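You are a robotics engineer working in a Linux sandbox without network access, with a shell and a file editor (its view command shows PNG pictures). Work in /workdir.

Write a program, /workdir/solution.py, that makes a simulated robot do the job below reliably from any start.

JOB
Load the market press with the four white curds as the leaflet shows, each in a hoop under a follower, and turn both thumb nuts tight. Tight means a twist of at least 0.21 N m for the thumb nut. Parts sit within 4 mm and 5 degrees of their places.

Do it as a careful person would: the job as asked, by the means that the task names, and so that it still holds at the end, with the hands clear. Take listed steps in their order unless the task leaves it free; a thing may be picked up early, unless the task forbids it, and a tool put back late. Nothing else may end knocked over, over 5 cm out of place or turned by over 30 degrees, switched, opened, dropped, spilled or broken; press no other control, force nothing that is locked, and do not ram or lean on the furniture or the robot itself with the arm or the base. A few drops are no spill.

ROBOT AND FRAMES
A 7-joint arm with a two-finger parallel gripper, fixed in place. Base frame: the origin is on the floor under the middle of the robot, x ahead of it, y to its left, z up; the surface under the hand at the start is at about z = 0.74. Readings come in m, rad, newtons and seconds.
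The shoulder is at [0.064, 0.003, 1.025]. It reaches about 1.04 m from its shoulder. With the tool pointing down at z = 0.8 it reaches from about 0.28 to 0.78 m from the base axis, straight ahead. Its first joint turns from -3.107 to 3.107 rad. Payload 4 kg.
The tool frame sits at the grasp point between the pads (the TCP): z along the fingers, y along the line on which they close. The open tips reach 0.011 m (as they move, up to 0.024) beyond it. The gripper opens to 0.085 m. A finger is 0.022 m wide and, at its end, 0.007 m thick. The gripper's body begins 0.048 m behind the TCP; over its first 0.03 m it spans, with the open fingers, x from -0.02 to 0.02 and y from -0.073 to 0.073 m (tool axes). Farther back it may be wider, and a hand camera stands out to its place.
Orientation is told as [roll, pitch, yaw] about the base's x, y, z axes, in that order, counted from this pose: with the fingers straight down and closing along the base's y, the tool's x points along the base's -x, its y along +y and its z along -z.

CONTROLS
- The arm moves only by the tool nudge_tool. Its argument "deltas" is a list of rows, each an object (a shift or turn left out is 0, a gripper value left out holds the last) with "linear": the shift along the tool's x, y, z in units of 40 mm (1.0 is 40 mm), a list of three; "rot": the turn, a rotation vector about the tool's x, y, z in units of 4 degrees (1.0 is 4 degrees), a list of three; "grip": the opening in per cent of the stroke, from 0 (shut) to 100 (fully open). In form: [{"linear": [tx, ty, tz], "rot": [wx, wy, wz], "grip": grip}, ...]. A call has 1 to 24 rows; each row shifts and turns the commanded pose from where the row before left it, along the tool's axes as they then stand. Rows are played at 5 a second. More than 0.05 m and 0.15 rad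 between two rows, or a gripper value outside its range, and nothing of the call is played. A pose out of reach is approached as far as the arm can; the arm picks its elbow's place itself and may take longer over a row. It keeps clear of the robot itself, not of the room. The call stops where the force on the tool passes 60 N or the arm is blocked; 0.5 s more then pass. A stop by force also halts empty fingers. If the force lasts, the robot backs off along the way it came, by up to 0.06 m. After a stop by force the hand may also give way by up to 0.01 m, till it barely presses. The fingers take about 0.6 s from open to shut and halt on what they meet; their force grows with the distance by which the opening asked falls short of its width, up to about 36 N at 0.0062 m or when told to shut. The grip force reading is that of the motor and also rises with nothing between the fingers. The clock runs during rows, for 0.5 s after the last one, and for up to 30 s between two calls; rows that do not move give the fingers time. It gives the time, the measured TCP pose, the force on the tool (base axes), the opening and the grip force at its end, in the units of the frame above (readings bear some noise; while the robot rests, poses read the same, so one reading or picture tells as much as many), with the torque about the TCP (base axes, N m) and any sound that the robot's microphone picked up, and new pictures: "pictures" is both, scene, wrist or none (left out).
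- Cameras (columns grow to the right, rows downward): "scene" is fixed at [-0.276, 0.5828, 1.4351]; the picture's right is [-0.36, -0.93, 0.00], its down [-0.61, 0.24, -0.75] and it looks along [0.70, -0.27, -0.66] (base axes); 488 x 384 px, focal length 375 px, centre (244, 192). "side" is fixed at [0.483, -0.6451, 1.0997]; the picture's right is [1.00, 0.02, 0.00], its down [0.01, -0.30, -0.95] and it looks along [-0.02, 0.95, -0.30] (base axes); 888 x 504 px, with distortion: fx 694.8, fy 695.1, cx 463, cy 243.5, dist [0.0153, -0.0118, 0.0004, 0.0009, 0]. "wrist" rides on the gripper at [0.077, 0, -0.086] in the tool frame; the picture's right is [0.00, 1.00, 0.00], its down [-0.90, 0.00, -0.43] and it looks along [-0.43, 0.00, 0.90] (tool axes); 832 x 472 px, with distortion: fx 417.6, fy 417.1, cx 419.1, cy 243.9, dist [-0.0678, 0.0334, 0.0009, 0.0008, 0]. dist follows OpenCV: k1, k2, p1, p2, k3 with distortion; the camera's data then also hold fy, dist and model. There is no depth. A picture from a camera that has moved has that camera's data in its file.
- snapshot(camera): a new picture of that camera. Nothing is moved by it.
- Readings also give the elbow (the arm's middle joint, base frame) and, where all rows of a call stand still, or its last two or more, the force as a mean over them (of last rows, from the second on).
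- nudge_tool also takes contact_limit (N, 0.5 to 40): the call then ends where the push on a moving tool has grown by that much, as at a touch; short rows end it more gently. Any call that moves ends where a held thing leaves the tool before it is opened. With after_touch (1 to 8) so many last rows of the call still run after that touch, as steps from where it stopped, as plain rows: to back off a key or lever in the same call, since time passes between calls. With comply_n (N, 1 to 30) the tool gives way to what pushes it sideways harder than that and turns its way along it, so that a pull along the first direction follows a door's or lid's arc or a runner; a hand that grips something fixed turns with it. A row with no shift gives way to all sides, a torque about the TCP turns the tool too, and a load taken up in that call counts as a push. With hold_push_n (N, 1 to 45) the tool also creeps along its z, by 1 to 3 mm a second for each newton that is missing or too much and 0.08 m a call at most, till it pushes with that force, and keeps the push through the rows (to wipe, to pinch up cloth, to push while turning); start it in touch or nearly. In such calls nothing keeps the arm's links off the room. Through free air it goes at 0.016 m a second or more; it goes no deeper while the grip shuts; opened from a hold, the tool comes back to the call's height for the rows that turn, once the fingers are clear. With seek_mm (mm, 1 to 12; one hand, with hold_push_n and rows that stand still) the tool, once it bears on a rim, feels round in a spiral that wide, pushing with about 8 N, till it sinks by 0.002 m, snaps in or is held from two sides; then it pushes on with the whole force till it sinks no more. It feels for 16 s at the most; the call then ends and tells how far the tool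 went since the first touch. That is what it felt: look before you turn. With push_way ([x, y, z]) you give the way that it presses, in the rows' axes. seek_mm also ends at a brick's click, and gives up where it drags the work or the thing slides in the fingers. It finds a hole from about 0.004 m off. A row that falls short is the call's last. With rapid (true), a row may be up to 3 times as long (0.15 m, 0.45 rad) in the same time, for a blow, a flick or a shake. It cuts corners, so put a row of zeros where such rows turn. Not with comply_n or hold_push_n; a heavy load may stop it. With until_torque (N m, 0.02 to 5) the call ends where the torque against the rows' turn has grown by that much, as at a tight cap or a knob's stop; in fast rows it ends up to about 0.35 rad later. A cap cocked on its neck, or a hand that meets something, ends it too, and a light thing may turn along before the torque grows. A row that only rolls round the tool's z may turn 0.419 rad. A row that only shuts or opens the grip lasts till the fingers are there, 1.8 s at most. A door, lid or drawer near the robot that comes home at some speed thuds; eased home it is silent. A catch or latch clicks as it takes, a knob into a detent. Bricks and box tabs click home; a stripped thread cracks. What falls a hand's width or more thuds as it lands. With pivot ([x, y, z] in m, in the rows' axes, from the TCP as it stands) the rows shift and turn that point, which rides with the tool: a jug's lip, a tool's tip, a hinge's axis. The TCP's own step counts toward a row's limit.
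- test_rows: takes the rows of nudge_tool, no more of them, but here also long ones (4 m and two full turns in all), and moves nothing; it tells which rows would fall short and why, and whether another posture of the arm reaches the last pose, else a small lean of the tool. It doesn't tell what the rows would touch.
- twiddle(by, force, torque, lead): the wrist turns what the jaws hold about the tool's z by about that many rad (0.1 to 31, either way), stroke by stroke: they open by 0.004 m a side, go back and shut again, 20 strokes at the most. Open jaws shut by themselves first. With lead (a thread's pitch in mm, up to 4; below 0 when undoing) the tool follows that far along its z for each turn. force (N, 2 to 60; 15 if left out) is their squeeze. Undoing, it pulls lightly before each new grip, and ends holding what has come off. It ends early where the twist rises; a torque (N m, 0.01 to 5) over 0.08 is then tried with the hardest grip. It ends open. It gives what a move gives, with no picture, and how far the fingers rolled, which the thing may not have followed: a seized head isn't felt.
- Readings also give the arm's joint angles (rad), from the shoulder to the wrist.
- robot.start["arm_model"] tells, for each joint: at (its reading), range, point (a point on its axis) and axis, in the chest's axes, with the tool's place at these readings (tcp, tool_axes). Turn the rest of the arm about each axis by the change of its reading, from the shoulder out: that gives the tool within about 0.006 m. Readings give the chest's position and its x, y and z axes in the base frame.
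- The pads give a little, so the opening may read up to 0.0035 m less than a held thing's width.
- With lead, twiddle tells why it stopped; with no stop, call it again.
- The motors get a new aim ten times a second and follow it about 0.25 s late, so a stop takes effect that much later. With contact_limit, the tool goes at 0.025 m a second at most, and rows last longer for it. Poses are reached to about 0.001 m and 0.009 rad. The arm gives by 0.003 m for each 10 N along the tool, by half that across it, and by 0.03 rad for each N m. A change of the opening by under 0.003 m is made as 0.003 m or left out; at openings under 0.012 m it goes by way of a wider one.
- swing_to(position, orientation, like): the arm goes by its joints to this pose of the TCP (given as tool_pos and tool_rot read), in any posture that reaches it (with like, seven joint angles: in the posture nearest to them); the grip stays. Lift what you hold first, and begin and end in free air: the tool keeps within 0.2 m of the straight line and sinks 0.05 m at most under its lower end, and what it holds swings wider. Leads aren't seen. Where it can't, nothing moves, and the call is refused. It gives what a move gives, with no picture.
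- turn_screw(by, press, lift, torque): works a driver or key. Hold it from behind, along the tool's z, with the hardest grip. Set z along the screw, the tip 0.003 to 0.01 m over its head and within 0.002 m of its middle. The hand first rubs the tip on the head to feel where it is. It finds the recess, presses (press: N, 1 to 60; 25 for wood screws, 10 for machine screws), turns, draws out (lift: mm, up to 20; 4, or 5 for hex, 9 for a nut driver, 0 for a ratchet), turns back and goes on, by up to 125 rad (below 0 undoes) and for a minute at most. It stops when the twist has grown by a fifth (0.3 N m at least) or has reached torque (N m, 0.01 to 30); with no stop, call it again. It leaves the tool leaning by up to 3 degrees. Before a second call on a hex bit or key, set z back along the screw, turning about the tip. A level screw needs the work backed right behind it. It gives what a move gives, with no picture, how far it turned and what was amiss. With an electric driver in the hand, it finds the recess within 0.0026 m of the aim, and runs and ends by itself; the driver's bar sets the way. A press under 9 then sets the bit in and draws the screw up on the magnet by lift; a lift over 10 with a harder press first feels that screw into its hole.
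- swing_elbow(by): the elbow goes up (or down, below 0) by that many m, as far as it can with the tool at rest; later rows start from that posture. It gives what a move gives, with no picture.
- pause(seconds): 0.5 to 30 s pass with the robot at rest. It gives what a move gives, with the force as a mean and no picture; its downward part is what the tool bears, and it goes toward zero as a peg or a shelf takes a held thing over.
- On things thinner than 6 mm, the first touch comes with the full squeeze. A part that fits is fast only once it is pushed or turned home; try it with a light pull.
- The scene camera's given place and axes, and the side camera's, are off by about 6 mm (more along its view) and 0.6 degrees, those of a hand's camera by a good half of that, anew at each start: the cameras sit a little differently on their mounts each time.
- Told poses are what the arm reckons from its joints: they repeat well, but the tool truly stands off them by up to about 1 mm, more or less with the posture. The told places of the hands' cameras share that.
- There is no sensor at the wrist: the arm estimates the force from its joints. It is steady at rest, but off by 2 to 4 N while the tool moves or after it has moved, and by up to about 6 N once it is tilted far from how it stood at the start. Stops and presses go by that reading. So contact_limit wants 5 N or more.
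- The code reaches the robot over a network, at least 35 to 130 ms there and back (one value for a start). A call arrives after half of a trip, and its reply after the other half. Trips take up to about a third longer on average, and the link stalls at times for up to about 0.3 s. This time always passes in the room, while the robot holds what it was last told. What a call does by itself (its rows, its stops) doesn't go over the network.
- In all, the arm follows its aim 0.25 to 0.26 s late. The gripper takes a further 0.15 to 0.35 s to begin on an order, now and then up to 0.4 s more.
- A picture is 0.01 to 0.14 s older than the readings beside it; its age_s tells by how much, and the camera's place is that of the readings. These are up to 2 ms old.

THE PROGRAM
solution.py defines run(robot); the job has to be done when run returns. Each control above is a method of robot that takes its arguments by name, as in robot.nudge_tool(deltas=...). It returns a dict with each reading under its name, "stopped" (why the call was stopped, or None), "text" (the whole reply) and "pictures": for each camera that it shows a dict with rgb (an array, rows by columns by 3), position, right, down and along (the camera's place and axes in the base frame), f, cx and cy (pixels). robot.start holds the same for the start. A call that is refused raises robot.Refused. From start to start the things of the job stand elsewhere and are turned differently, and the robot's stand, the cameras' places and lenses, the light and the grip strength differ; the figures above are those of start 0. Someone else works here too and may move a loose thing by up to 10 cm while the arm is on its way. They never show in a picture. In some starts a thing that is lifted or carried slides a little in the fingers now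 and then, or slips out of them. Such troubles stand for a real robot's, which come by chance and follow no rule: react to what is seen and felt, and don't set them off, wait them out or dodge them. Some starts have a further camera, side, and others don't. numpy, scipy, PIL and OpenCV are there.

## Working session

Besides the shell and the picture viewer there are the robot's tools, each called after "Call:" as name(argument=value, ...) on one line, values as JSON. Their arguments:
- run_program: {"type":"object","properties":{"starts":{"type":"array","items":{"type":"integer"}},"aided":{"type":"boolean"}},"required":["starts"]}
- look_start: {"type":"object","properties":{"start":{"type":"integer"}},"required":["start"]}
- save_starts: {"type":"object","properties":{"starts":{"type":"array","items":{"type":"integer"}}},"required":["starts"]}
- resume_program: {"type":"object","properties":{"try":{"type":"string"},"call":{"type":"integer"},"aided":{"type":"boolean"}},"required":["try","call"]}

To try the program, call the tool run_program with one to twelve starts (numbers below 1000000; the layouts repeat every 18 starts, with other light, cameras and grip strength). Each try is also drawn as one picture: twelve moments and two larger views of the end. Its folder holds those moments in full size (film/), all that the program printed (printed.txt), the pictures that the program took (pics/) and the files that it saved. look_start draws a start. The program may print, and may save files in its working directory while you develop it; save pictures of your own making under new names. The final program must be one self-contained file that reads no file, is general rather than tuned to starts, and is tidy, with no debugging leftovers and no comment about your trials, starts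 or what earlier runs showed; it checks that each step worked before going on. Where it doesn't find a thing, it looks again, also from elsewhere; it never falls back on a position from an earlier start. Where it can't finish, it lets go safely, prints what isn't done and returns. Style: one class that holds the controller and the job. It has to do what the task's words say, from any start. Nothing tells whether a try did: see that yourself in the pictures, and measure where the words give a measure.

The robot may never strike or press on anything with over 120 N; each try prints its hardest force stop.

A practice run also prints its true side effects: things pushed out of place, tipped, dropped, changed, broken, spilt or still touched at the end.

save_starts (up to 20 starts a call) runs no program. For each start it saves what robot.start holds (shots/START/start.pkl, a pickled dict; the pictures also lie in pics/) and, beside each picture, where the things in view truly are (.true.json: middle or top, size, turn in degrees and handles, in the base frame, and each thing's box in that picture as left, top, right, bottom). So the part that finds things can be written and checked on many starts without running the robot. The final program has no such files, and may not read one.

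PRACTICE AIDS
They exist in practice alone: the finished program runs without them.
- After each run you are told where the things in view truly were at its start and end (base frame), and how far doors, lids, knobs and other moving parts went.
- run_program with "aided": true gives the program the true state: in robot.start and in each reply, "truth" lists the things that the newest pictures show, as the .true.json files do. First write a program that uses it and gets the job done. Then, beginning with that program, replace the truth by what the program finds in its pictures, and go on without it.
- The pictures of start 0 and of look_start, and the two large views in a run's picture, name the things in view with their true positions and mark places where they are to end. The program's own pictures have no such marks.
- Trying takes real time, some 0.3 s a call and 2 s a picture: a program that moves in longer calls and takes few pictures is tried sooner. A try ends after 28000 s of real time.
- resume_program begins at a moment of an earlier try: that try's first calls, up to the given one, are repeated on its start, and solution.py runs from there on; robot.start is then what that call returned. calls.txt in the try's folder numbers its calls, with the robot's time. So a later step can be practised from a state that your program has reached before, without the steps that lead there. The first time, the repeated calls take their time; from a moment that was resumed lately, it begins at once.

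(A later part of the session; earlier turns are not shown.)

View /workdir/v/a.png

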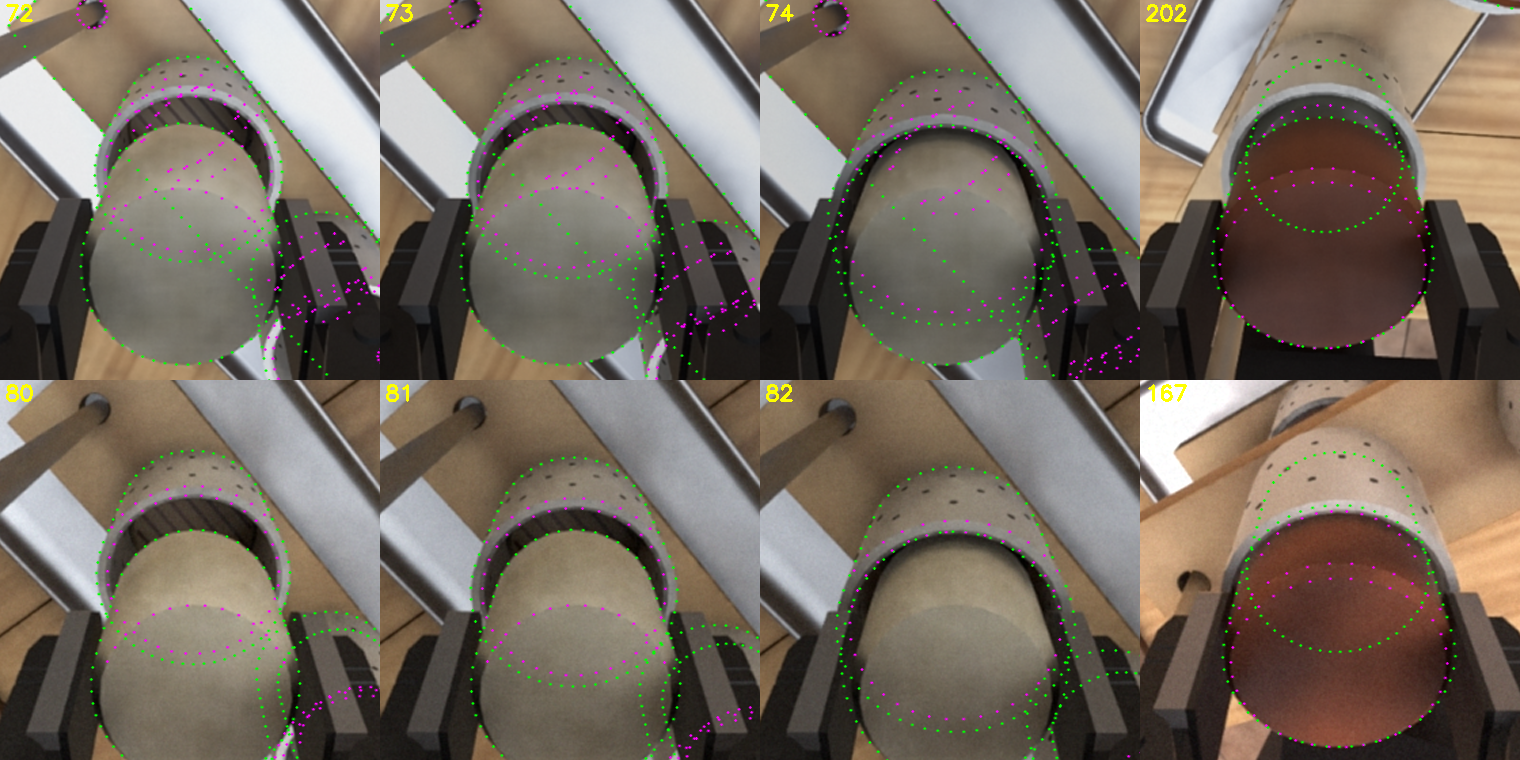

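```bash
cd /workdir; ls; wc -l src/*; cat build.py
```

```text
base.py
build.py
cal0.py
crop.py
dev.py
e_curd.py
e_grip.py
e_nut.py
gather.py
lg.py
meas.py
pics
runs
shots
show.py
solution.py
src
start0
t_a.py
t_ba.py
t_ba2.py
t_c2.py
t_cal.py
t_cu.py
t_cu2.py
t_dent.py
t_fit.py
t_fl.py
t_geom.py
t_id.py
t_ih.py
t_nut.py
t_pl.py
t_plan.py
t_scan.py
t_st.py
t_st2.py
truth.py
tv.py
v
vis.py
   18 src/00_head.py
  123 src/10_geom.py
  176 src/20_view.py
  167 src/30_shapes.py
  257 src/40_fit.py
  154 src/50_plan.py
  439 src/60_job.py
 1334 total
"""build.py final | dev [state.pkl] [experiment.py]"""
import sys,glob,base64,re
src=''.join(open(f).read() for f in sorted(glob.glob('src/*.py')))
if sys.argv[1]=='final':
    src=''.join(l for l in src.splitlines(True) if not l.rstrip().endswith('#D'))
else:
    src+=open('dev.py').read(); st=None
    for a in sys.argv[2:]:
        if a.endswith('.pkl'): 
            import pickle,os,cv2
            d=pickle.load(open(a,'rb')); d['overview']=[]
            for n in range(8):
                f=os.path.dirname(a)+'/pic_%03d.pkl'%n; p=pickle.load(open(f,'rb')); p.pop('state'); p.pop('truth')
                p['png']=cv2.imencode('.jpg',cv2.imdecode(p['png'],1),[cv2.IMWRITE_JPEG_QUALITY,60])[1]; d['overview'].append(p)
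            st=base64.b64encode(pickle.dumps(d))
        else: src+=open(a).read()
    src+='\nSTATE=%r\n'%st
open('solution.py','w').write(src); compile(src,'solution.py','exec'); print(len(src.splitlines()),'lines')
```

```bash
cd /workdir; cat src/00_head* src/10_geom* src/20_view* src/30_shapes*
```

```text
"""Loads the market press as its leaflet shows and tightens both thumb nuts.

All lengths are in metres and all angles in radians. A pose is a pair (position, rotation matrix).
"""
import itertools
from types import SimpleNamespace as Record

import cv2
import numpy as np
from scipy.optimize import least_squares
from scipy.spatial.transform import Rotation

UP = np.array([0.0, 0.0, 1.0])
TOOL_DOWN = np.diag([-1.0, 1.0, -1.0])
STROKE = 0.085
CAMERA_PLACE, CAMERA_PITCH = np.array([0.0768, 0.0, -0.087]), np.radians(25.5)
SAFE_HEIGHT = 1.04


# ---------------------------------------------------------------- geometry

def spin(vector):
    """Rotation matrix of a rotation vector."""
    return cv2.Rodrigues(np.asarray(vector, float))[0]


def spin_of(matrix):
    """Rotation vector of a rotation matrix."""
    return Rotation.from_matrix(matrix).as_rotvec()


def unit(vectors):
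    return vectors / np.maximum(np.linalg.norm(vectors, axis=-1, keepdims=True), 1e-12)


def wrap(angle):
    return (angle + np.pi) % (2 * np.pi) - np.pi


def turn_between(a, b):
    """Rotation vector of the shortest turn from direction a to direction b."""
    axis = np.cross(a, b)
    return unit(axis) * np.arctan2(np.linalg.norm(axis), np.dot(a, b))


def tilt_of(rot):
    return np.arccos(np.clip(rot[2, 2], -1, 1))


def apart(a, b):
    """The distance and the angle between two poses."""
    return np.linalg.norm(a[0] - b[0]), np.linalg.norm(spin_of(a[1] @ b[1].T))


def compose(a, b):
    return a[0] + a[1] @ b[0], a[1] @ b[1]


def invert(pose):
    return -pose[1].T @ pose[0], pose[1].T


def shifted(pose, by):
    return pose[0] + by, pose[1]


def carry(pose, points):
    """Points of the pose's own frame in the outer frame."""
    return points @ pose[1].T + pose[0]


def straight(start, end, step=0.04, turn=0.13):
    """Evenly spaced poses that lead from start to end."""
    vector = spin_of(end[1] @ start[1].T)
    count = int(max(np.linalg.norm(end[0] - start[0]) / step, np.linalg.norm(vector) / turn)) + 1
    return [(start[0] + share * (end[0] - start[0]), spin(share * vector) @ start[1])
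            for share in np.arange(1, count + 1) / count]


# ---------------------------------------------------------------- the arm

def measure_arm(start):
    """Shoulder, link lengths and joint ranges from the robot's own model."""
    model = start["arm_model"]
    points = np.array(model["point"])
    shoulder = np.r_[points[0, :2], points[1, 2]]
    return Record(shoulder=shoulder + start["chest position"], range=np.array(model["range"]),
                  upper=np.linalg.norm(points[3] - shoulder), fore=np.linalg.norm(points[5] - points[3]),
                  hand=np.linalg.norm(model["tcp"] - points[5]))


def posture(arm, pose):
    """Joint angles with the elbow up, or None if the pose is beyond the arm's length."""
    wrist = pose[0] - arm.hand * pose[1][:, 2] - arm.shoulder
    span = np.linalg.norm(wrist)
    if not abs(arm.upper - arm.fore) < span < arm.upper + arm.fore:
        return None
    heading = np.arctan2(wrist[1], wrist[0])
    elbow = np.arccos((span ** 2 - arm.upper ** 2 - arm.fore ** 2) / (2 * arm.upper * arm.fore))
    lift = np.arccos(wrist[2] / span) - np.arctan2(arm.fore * np.sin(elbow), arm.upper + arm.fore * np.cos(elbow))
    rest = spin([0, -lift - elbow, 0]) @ spin(-heading * UP) @ pose[1]
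    twist = np.arctan2(rest[1, 2], rest[0, 2])
    bend = np.arccos(np.clip(rest[2, 2], -1, 1))
    roll = np.arctan2(rest[2, 1], -rest[2, 0])
    return np.array([heading, lift, 0.0, elbow, -twist, bend, wrap(np.pi - roll)])


def leeway(arm, pose):
    """How far the joints stay from their ends and from awkward postures; below 0 the pose is unfit."""
    q = posture(arm, pose)
    if q is None:
        return -1.0
    return min(q[3] - 0.3, arm.range[3, 1] - 0.03 - q[3], 1.3 - abs(q[4]), q[5] - 0.1,
               arm.range[5, 1] - 0.08 - q[5], (arm.range[6, 1] - 0.3 - abs(q[6])) / 2)


def to_polar(arm, pose):
    """Heading, radius, height, the hand's yaw against the heading, and its lean in the heading's axes."""
    x, y = (pose[0] - arm.shoulder)[:2]
    heading = np.arctan2(y, x)
    local = spin(-heading * UP) @ pose[1]
    lean = turn_between(-UP, local[:, 2])
    level = spin(-lean) @ local
    return np.array([heading, np.hypot(x, y), pose[0][2], np.arctan2(level[1, 0], level[0, 0]), *lean[:2]])


def from_polar(arm, polar):
    heading, radius, height, yaw, lean_x, lean_y = polar
    about = spin(heading * UP)
    place = np.r_[arm.shoulder[:2], height] + radius * about[:, 0]
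    return place, about @ spin([lean_x, lean_y, 0]) @ spin((yaw + np.pi) * UP) @ TOOL_DOWN


def arc(arm, start, end):
    """Poses from start to end round the robot, with the last joint kept off its ends."""
    a, b = to_polar(arm, start), to_polar(arm, end)
    length = np.hypot(max(a[1], b[1]) * (b[0] - a[0]), np.linalg.norm(b[1:3] - a[1:3]))
    angle = np.hypot(b[0] - a[0] + b[3] - a[3], np.linalg.norm(b[4:] - a[4:])) + 0.5 * abs(b[0] - a[0])
    count = int(max(length / 0.04, angle / 0.13)) + 1
    return [from_polar(arm, a + (b - a) * share) for share in np.arange(1, count + 1) / count]


# ---------------------------------------------------------------- the hand

def fingertip(gap):
    """How far the fingertips reach beyond the tool point at this opening."""
    return np.sqrt(0.05715 ** 2 - (gap / 2 - 0.0053) ** 2) - 0.0324


def hand_boxes(gap):
    """The hand as boxes (lowest corner, highest corner) in the tool frame; the first six are the fingers."""
    tip, half = fingertip(gap), gap / 2
    finger = [(0.011, half + 0.008, tip - 0.012, tip), (0.011, half + 0.015, tip - 0.04, tip - 0.007),
              (0.018, half + 0.028, tip - 0.065, tip - 0.033)]
    boxes = [[(-x, half, back), (x, y, front)] for x, y, back, front in finger]
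    boxes += [[(-x, -y, back), (x, -half, front)] for x, y, back, front in finger]
    boxes += [[(-0.020, -0.073, -0.090), (0.020, 0.073, -0.048)],
              [(-0.040, -0.022, -0.300), (0.040, 0.022, -0.085)],
              [(-0.031, -0.038, -0.300), (0.031, 0.038, -0.085)],
              [(0.030, -0.014, -0.125), (0.100, 0.014, -0.078)],
              [(0.030, -0.048, -0.165), (0.083, 0.048, -0.130)],
              [(-0.054, -0.015, -0.122), (-0.030, 0.015, -0.072)]]
    return np.array(boxes)


def corners(box):
    return np.array(list(itertools.product(*np.transpose(box))))


# ---------------------------------------------------------------- pictures

def make_view(picture, gap, camera):
    """A hand-camera picture with its lens, its pose, the tool's pose, and the pixels that the fingers leave free."""
    axes = np.array([picture["right"], picture["down"], picture["along"]]).T
    told = np.array(picture["position"], float), Rotation.from_matrix(axes).as_matrix()
    mount = CAMERA_PLACE, spin([0, -CAMERA_PITCH, 0]) @ spin(np.pi / 2 * UP)
    view = Record(told=told, pose=compose(told, camera.correction), tool=compose(told, invert(mount)),
                  rgb=np.asarray(picture["rgb"], np.uint8), maps={}, table=camera.table,
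                  focal=np.array([picture["f"], picture.get("fy", picture["f"])]),
                  centre=np.array([picture["cx"], picture["cy"]]),
                  dist=np.array(picture.get("dist", np.zeros(5)), float))
    view.smooth = cv2.GaussianBlur(view.rgb.astype(np.float32), (0, 0), 0.8)
    hidden = np.zeros(view.rgb.shape[:2], np.uint8)
    for box in hand_boxes(gap)[:6]:
        cv2.fillConvexPoly(hidden, outline(view, carry(view.tool, corners(box))), 1)
    hidden = cv2.dilate(hidden, np.ones((camera.margin, camera.margin), np.uint8))
    hidden[:2] = hidden[-2:] = hidden[:, :2] = hidden[:, -2:] = 1
    view.free, view.cover = (1 - hidden).astype(np.float32), np.zeros(hidden.shape, np.float32)
    return view


def covered(view, things):
    """The view with, for each pixel, the height of the highest of these things that shows there."""
    cover = np.zeros_like(view.cover)
    pieces = [carry(thing.pose, piece) for thing in things for piece in thing.shape.pieces]
    for piece in sorted(pieces, key=lambda piece: piece[:, 2].max()):
        if ((piece - view.pose[0]) @ view.pose[1][:, 2]).min() > 0.02:
            cv2.fillConvexPoly(cover, outline(view, piece), float(piece[:, 2].max()))
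    return Record(**{**vars(view), "cover": cv2.dilate(cover, np.ones((5, 5), np.uint8))})


def outline(view, points):
    return cv2.convexHull(project(view, points).astype(np.int32))


def project(view, points):
    """Pixels of points."""
    local = (points - view.pose[0]) @ view.pose[1]
    depth = np.maximum(local[..., 2], 0.005)
    x, y = local[..., 0] / depth, local[..., 1] / depth
    square = x * x + y * y
    k1, k2, p1, p2, k3 = view.dist
    gain = 1 + square * (k1 + square * (k2 + square * k3))
    bent = np.stack([x * gain + 2 * p1 * x * y + p2 * (square + 2 * x * x),
                     y * gain + 2 * p2 * x * y + p1 * (square + 2 * y * y)], axis=-1)
    return np.clip(bent * view.focal + view.centre, -9000, 9000)


def sight_lines(view, pixels):
    """Directions of pixels in the camera's axes, at depth 1."""
    matrix = np.array([[view.focal[0], 0, view.centre[0]], [0, view.focal[1], view.centre[1]], [0, 0, 1]])
    flat = cv2.undistortPoints(np.asarray(pixels, float).reshape(-1, 1, 2), matrix, view.dist)[:, 0]
    return np.c_[flat, np.ones(len(flat))]


def on_level(view, pixels, height):
    """Where the pixels' lines of sight meet a level plane."""
    lines = sight_lines(view, pixels) @ view.pose[1].T
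    return view.pose[0] + lines * ((height - view.pose[0][2]) / lines[:, 2:])


def sample(image, pixels):
    """The image at a rows x columns x 2 array of pixels; 0 outside it."""
    return cv2.remap(image, pixels.astype(np.float32), None, cv2.INTER_LINEAR)


def table_colour(views):
    """The median colour of the wooden table top, by which light and colour cast are judged."""
    pixels = np.concatenate([view.smooth[::4, ::4].reshape(-1, 3) for view in views]) + 1
    warm, yellow = np.log(pixels[:, 0] / pixels[:, 1]), np.log(pixels[:, 1] / pixels[:, 2])
    wood = pixels[(warm > 0.1) & (warm < 0.45) & (yellow > warm + 0.02) & (yellow < 0.6) & (pixels[:, 1] > 60)]
    return np.median(wood, axis=0)


def colour_map(view, colour):
    """For each pixel, how much it looks like this colour, from 0 to 1."""
    if not view.maps:
        def above(values, edge, soft=0.04):
            return np.clip(0.5 + (values - edge) / (2 * soft), 0, 1)

        level = np.log((cv2.GaussianBlur(view.smooth, (0, 0), 0.8) + 4) / (view.table + 4).astype(np.float32))
        light = level[..., 1]
        warm, yellow = level[..., 0] - light + 0.26, light - level[..., 2] + 0.36
        clipped = above(view.smooth[..., 0], 248, 5)
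        glare = above(view.smooth[..., 1], 244, 5)
        grey = above(-warm, -0.13) * above(warm, -0.12) * above(light, -0.95, 0.15) * above(yellow, -0.15)
        view.maps.update({
            "wood": above(yellow, 0.3) * above(warm, 0.08) * above(-warm, -0.45) * above(light, -0.45, 0.1),
            "board": above(-yellow, -0.27) * above(warm, 0.1),
            "white": grey * above(0.25 * warm - yellow, 0.08 * clipped - 0.24),
            "red": above(warm - 0.6 * yellow, 0.215, 0.035) * above(warm - yellow, 0.12) * above(-light, -0.1, 0.1),
            "green": above(-warm, 0.13) * above(yellow, 0.02),
            "brass": np.maximum(above(yellow - warm, 0.3, 0.08) * above(yellow, 0.45, 0.08) * above(warm, -0.08), glare)})
    return view.maps[colour]


def shared_features(views):
    """Features that show in two views: the views' numbers and the two lines of sight."""
    sift, found = cv2.SIFT_create(2000, contrastThreshold=0.012), []
    for view in views:
        keys, looks = sift.detectAndCompute(cv2.cvtColor(view.rgb, cv2.COLOR_RGB2GRAY),
                                            cv2.erode(view.free.astype(np.uint8), np.ones((11, 11), np.uint8)))
        found.append((unit(sight_lines(view, np.array([key.pt for key in keys]) - 0.25)), looks))
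    pairs = [(i, j, found[i][0][best.queryIdx], found[j][0][best.trainIdx])
             for i, j in itertools.combinations(range(len(views)), 2)
             for best, second in cv2.BFMatcher().knnMatch(found[i][1], found[j][1], k=2)
             if best.distance < 0.8 * second.distance]
    return map(np.array, zip(*pairs))


def camera_correction(views):
    """How the camera truly sits against its told pose.

    The lines of sight to a shared feature have to meet, and those to the wood grain have to meet
    on the table. Each view may also be off a little by itself.
    """
    first, second, lines_a, lines_b = shared_features(views)
    places, axes = (np.array([view.told[k] for view in views]) for k in (0, 1))

    def meeting(change):
        own = change[6:].reshape(-1, 6)
        origin = places + axes @ change[:3] + own[:, :3]
        turned = Rotation.from_rotvec(own[:, 3:]).as_matrix() @ axes @ spin(change[3:6])
        a, b = np.einsum("nij,nj->ni", turned[first], lines_a), np.einsum("nij,nj->ni", turned[second], lines_b)
        base, normal = origin[second] - origin[first], np.cross(a, b)
        across_a, across_b, sine = np.cross(base, a), np.cross(base, b), np.linalg.norm(normal, axis=1) + 1e-9
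        miss = (normal * base).sum(axis=1) / np.hypot(*np.linalg.norm([across_a, across_b], axis=2))
        drop = (across_b * normal).sum(axis=1) / sine ** 2 * a[:, 2]
        return miss * views[0].focal[0], origin[first, 2] + drop, sine * views[0].focal[0] / (np.abs(drop) + 0.01) / 1.4

    def misses(change):
        miss, height, gain = meeting(change)
        return np.r_[miss[kept], ((height - TABLE) * gain)[on_table], 0.6 * change / spread]

    change = np.zeros(6 + 6 * len(views))
    for pixels, search, freedom in ((5.0, None, 0.1), (1.5, None, 0.1), (0.8, 0.016, 0.3), (0.6, 0.003, 1), (0.3, 0.0, 1)):
        spread = freedom * np.r_[[0.01] * 3, [0.05] * 3, ([0.0004] * 3 + [0.001] * 3) * len(views)]
        miss, height, _ = meeting(change)
        kept = (np.abs(miss) < 4 * pixels) & (np.abs(height - TABLE - 0.1) < 0.2)
        on_table = np.zeros(len(kept), bool)
        if search is not None:
            levels = TABLE + np.linspace(-search, search, 33)[:, None]
            crowd, below = ((np.abs(height[kept] - levels + step) < 0.003).sum(axis=1) for step in (0, BOARD - TABLE))
            on_table = kept & (np.abs(height - levels[np.argmax(crowd - 2 * below)]) < 0.003)
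        change = least_squares(misses, change, loss="soft_l1" if search else "cauchy", f_scale=pixels,
                               x_scale=spread, max_nfev=10).x
    return change[:3], spin(change[3:6])


# ---------------------------------------------------------------- the things of the job

def ring(radius, height, count=36, x=0.0):
    angles = (np.arange(count) + 0.5) * 2 * np.pi / count
    return np.c_[x + radius * np.cos(angles), radius * np.sin(angles), np.full(count, height)]


def block(x, y, z):
    return corners([(-x, -y, -z), (x, y, z)])


def barrel(radius, height, end_radius, bevel):
    return np.concatenate([ring(r, side * z) for r, z in ((radius, height - bevel), (end_radius, height))
                           for side in (-1, 1)])


def lattice(half, step):
    """Points on the top and the bottom of a block."""
    spans = [np.linspace(-h, h, int(2 * h / step) + 2) for h in half[:2]]
    return np.array(list(itertools.product(*spans, (-half[2], half[2]))))


def marks(points, darker, face):
    """Edges inside a thing's outline: points, the way to the darker side, and the face that must be seen."""
    points = np.array(points, float)
    return np.stack([points, np.broadcast_to(darker, points.shape), np.broadcast_to(face, points.shape)], axis=1)


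def rim_marks(radius, height, count=36):
    """A top edge above a darker wall."""
    return marks(ring(radius, height, count), ring(1, 0, count), unit(ring(1, 0.02, count)))


def face_marks(radius, height, count=36, x=0.0):
    """A round face inside a darker bevel."""
    return marks(ring(radius, height, count, x), ring(1, 0, count), UP)


def hole_marks(radius, height, count=16, x=0.0):
    return marks(ring(radius, height, count, x), -ring(1, 0, count), UP)


def beam_marks(width, height):
    """The holes of a plank or bar, and its long top edges above their darker sides."""
    return [hole_marks(0.0055, height, x=side * ROD) for side in (-1, 1)] + [
        marks([(x, side * width, height) for x in np.linspace(-0.11, 0.11, 24)], (0, side, 0), (0, side, 0))
        for side in (-1, 1)]


def groove_marks(height):
    """The grooves of a plank's two drain discs."""
    found = []
    for middle, k, side in itertools.product((-SEAT, SEAT), range(-3, 4), (-1, 1)):
        y = 0.00555 * k
        half = np.sqrt(0.0212 ** 2 - y ** 2)
        found.append(marks([(middle + x * half, y + side * 0.00065, height) for x in (-0.6, 0.6)], (0, -side, 0), UP))
        found.append(marks([(middle + side * half, y, height)], (-side, 0, 0), UP))
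    return found


def both_ends(found):
    return found + [mark * (1, -1, -1) for mark in found]


def make_part(name, colour, body, edges, depths, squeeze, offsets=None):
    """A part: a convex body round its middle, the edges that show inside its outline, and how to hold it.

    The fingertips go down its sides by one of the depths and shut by squeeze further than its width.
    Long parts are held at one of the offsets from their middle.
    """
    half = np.full(3, np.linalg.norm(body[:, :2], axis=1).max())
    if offsets:
        half = body.max(axis=0)
        skin = lattice(half, 0.008)
    else:
        half[2] = body[:, 2].max()
        skin = np.concatenate([ring(half[0], z, 20) for z in np.linspace(-half[2], half[2], 5)]
                              + [ring(0.008, half[2], 3)])
    return Record(name=name, colour=colour, pieces=[body], marks=np.concatenate(edges), half=half, skin=skin,
                  is_round=not offsets, depths=depths, squeeze=squeeze, offsets=offsets or (0.0,))


def make_stand():
    """The tray and its two rods; the origin is on the table."""
    rods = [np.r_[ring(0.004, 0.1, 16, x), ring(0.004, ROD_TOP - 0.001, 16, x), ring(0.003, ROD_TOP, 16, x)]
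            for x in (-ROD, ROD)]
    sides = [(x, side * 0.059, 0.011) for x in np.linspace(-0.11, 0.11, 16) for side in (-1, 1)]
    ends = [(side * 0.134, y, 0.011) for y in np.linspace(-0.04, 0.04, 8) for side in (-1, 1)]
    edges = [marks(sides, np.sign(sides) * (0, 1, 0), UP), marks(ends, np.sign(ends) * (1, 0, 0), UP)]
    edges += [face_marks(0.003, ROD_TOP, 16, x) for x in (-ROD, ROD)]
    tray = lattice((0.14, 0.065, 0.02), 0.008)
    skin = [tray[(tray[:, 2] > 0) & (np.abs(tray[:, :2]) > (0.13, 0.055)).any(axis=1)]]
    skin += [ring(0.0045, z, 6, x) for x in (-ROD, ROD) for z in np.linspace(0.01, ROD_TOP, 22)]
    return Record(name="stand", colour=None, pieces=rods, marks=np.concatenate(edges), skin=np.concatenate(skin),
                  half=np.array([0.14, 0.065, ROD_TOP]), is_round=False)


def make_leaflet():
    """The leaflet as an obstacle; the origin is under its lower edge, and it leans back along y."""
    sheet = lattice((0.225, 0.155, 0.012), 0.015) + (0, 0.15, 0)
    return Record(name="leaflet", skin=sheet @ spin([np.radians(61), 0, 0]).T, half=np.array([0.21, 0.15, 0.13]),
                  is_round=False)


TABLE, BOARD = 0.740, 0.750
ROD, SEAT, ROD_TOP, TRAY_FLOOR = 0.098, 0.042, 0.220, 0.009
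DISC, HUB = 0.006, 0.004
PLANK = make_part("plank", None, block(0.115, 0.028, 0.007), beam_marks(0.028, 0.007) + groove_marks(0.007 + DISC),
                  (0.0115, 0.009, 0.006), 0.012, (0.023, 0.0, -0.03, 0.06, -0.06))
BAR = make_part("bar", "green", block(0.115, 0.014, 0.01), both_ends(beam_marks(0.014, 0.01)),
                (0.016, 0.012, 0.008), 0.012, (-0.027, 0.023, -0.06, 0.06))
HOOP = make_part("hoop", "white", barrel(0.028, 0.027, 0.028, 0.001),
                 both_ends([rim_marks(0.028, 0.027), hole_marks(0.025, 0.0258, 36)]), (0.026, 0.018), 0.004)
CURD = make_part("curd", "white", barrel(0.023, 0.019, 0.0204, 0.003), both_ends([rim_marks(0.0204, 0.019)]),
                 (0.02, 0.017, 0.013), 0.005)
FOLLOWER = make_part("follower", "red", barrel(0.0235, 0.015, 0.0215, 0.002),
                     both_ends([rim_marks(0.0235, 0.013), face_marks(0.0215, 0.015)]), (0.015, 0.011), 0.012)
NUT = make_part("thumb nut", "brass", barrel(0.0152, 0.006, 0.0152, 0.001),
                both_ends([rim_marks(0.0152, 0.006, 24), hole_marks(0.0041, 0.006)]), (0.011, 0.008, 0.005), 0.012)
NUT.skin = np.r_[NUT.skin, ring(0.007, -0.006 - HUB, 8)]
STAND, LEAFLET = make_stand(), make_leaflet()
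CURD_TOP = Record(**{**vars(CURD), "pieces": [], "colour": None, "marks": face_marks(0.0204, 0.019, 48)})


def as_held(shape, gap):
    """The part's shape between the fingers, where a curd is squashed along its y."""
    if shape is not CURD:
        return shape
    scale = np.array([1, min(gap / 0.046, 1), 1])
    squashed = CURD.marks.copy()
    squashed[:, 0] *= scale
    return Record(**{**vars(CURD), "pieces": [CURD.pieces[0] * scale], "marks": squashed, "colour": None})


def twin(shape, pose, like):
    """Of the poses that look the same as this one, the one that is turned least from the rotation like."""
    axis = pose[1][:, 2] * (1 if pose[1][:, 2] @ like[:, 2] > 0 else -1)
    rot = spin(turn_between(like[:, 2], axis)) @ like
    if not shape.is_round:
        rot = spin(turn_between(rot[:, 0], pose[1][:, 0] * (1 if pose[1][:, 0] @ rot[:, 0] > 0 else -1))) @ rot
    return pose[0], rot


def leaflet_steps():
    """The parts in the leaflet's order.

    Each step tells where the part's middle goes in the stand's frame, which earlier step's part
    guides it (None for the rods), and the height of the tip or rim that it has to find on its way down.
    """
    steps, floor = [], TRAY_FLOOR

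    def add(shape, x, bottom, guide, mouth):
        steps.append(Record(shape=shape, place=np.array([x, 0, bottom + shape.half[2]]), guide=guide, mouth=mouth))
        return bottom + 2 * shape.half[2]

    for _ in range(2):
        plank = len(steps)
        face = add(PLANK, 0, floor, None, ROD_TOP)
        rim, _ = (add(HOOP, x, face, plank, face + DISC) for x in (-SEAT, SEAT))
        curds, _ = (add(CURD, x, face + DISC, plank + k, rim) for k, x in ((1, -SEAT), (2, SEAT)))
        floor, _ = (add(FOLLOWER, x, curds, plank + k, rim) for k, x in ((1, -SEAT), (2, SEAT)))
    add(BAR, 0, floor, None, ROD_TOP)
    for x in (-ROD, ROD):
        add(NUT, x, ROD_TOP + HUB, None, ROD_TOP)
    return steps
```

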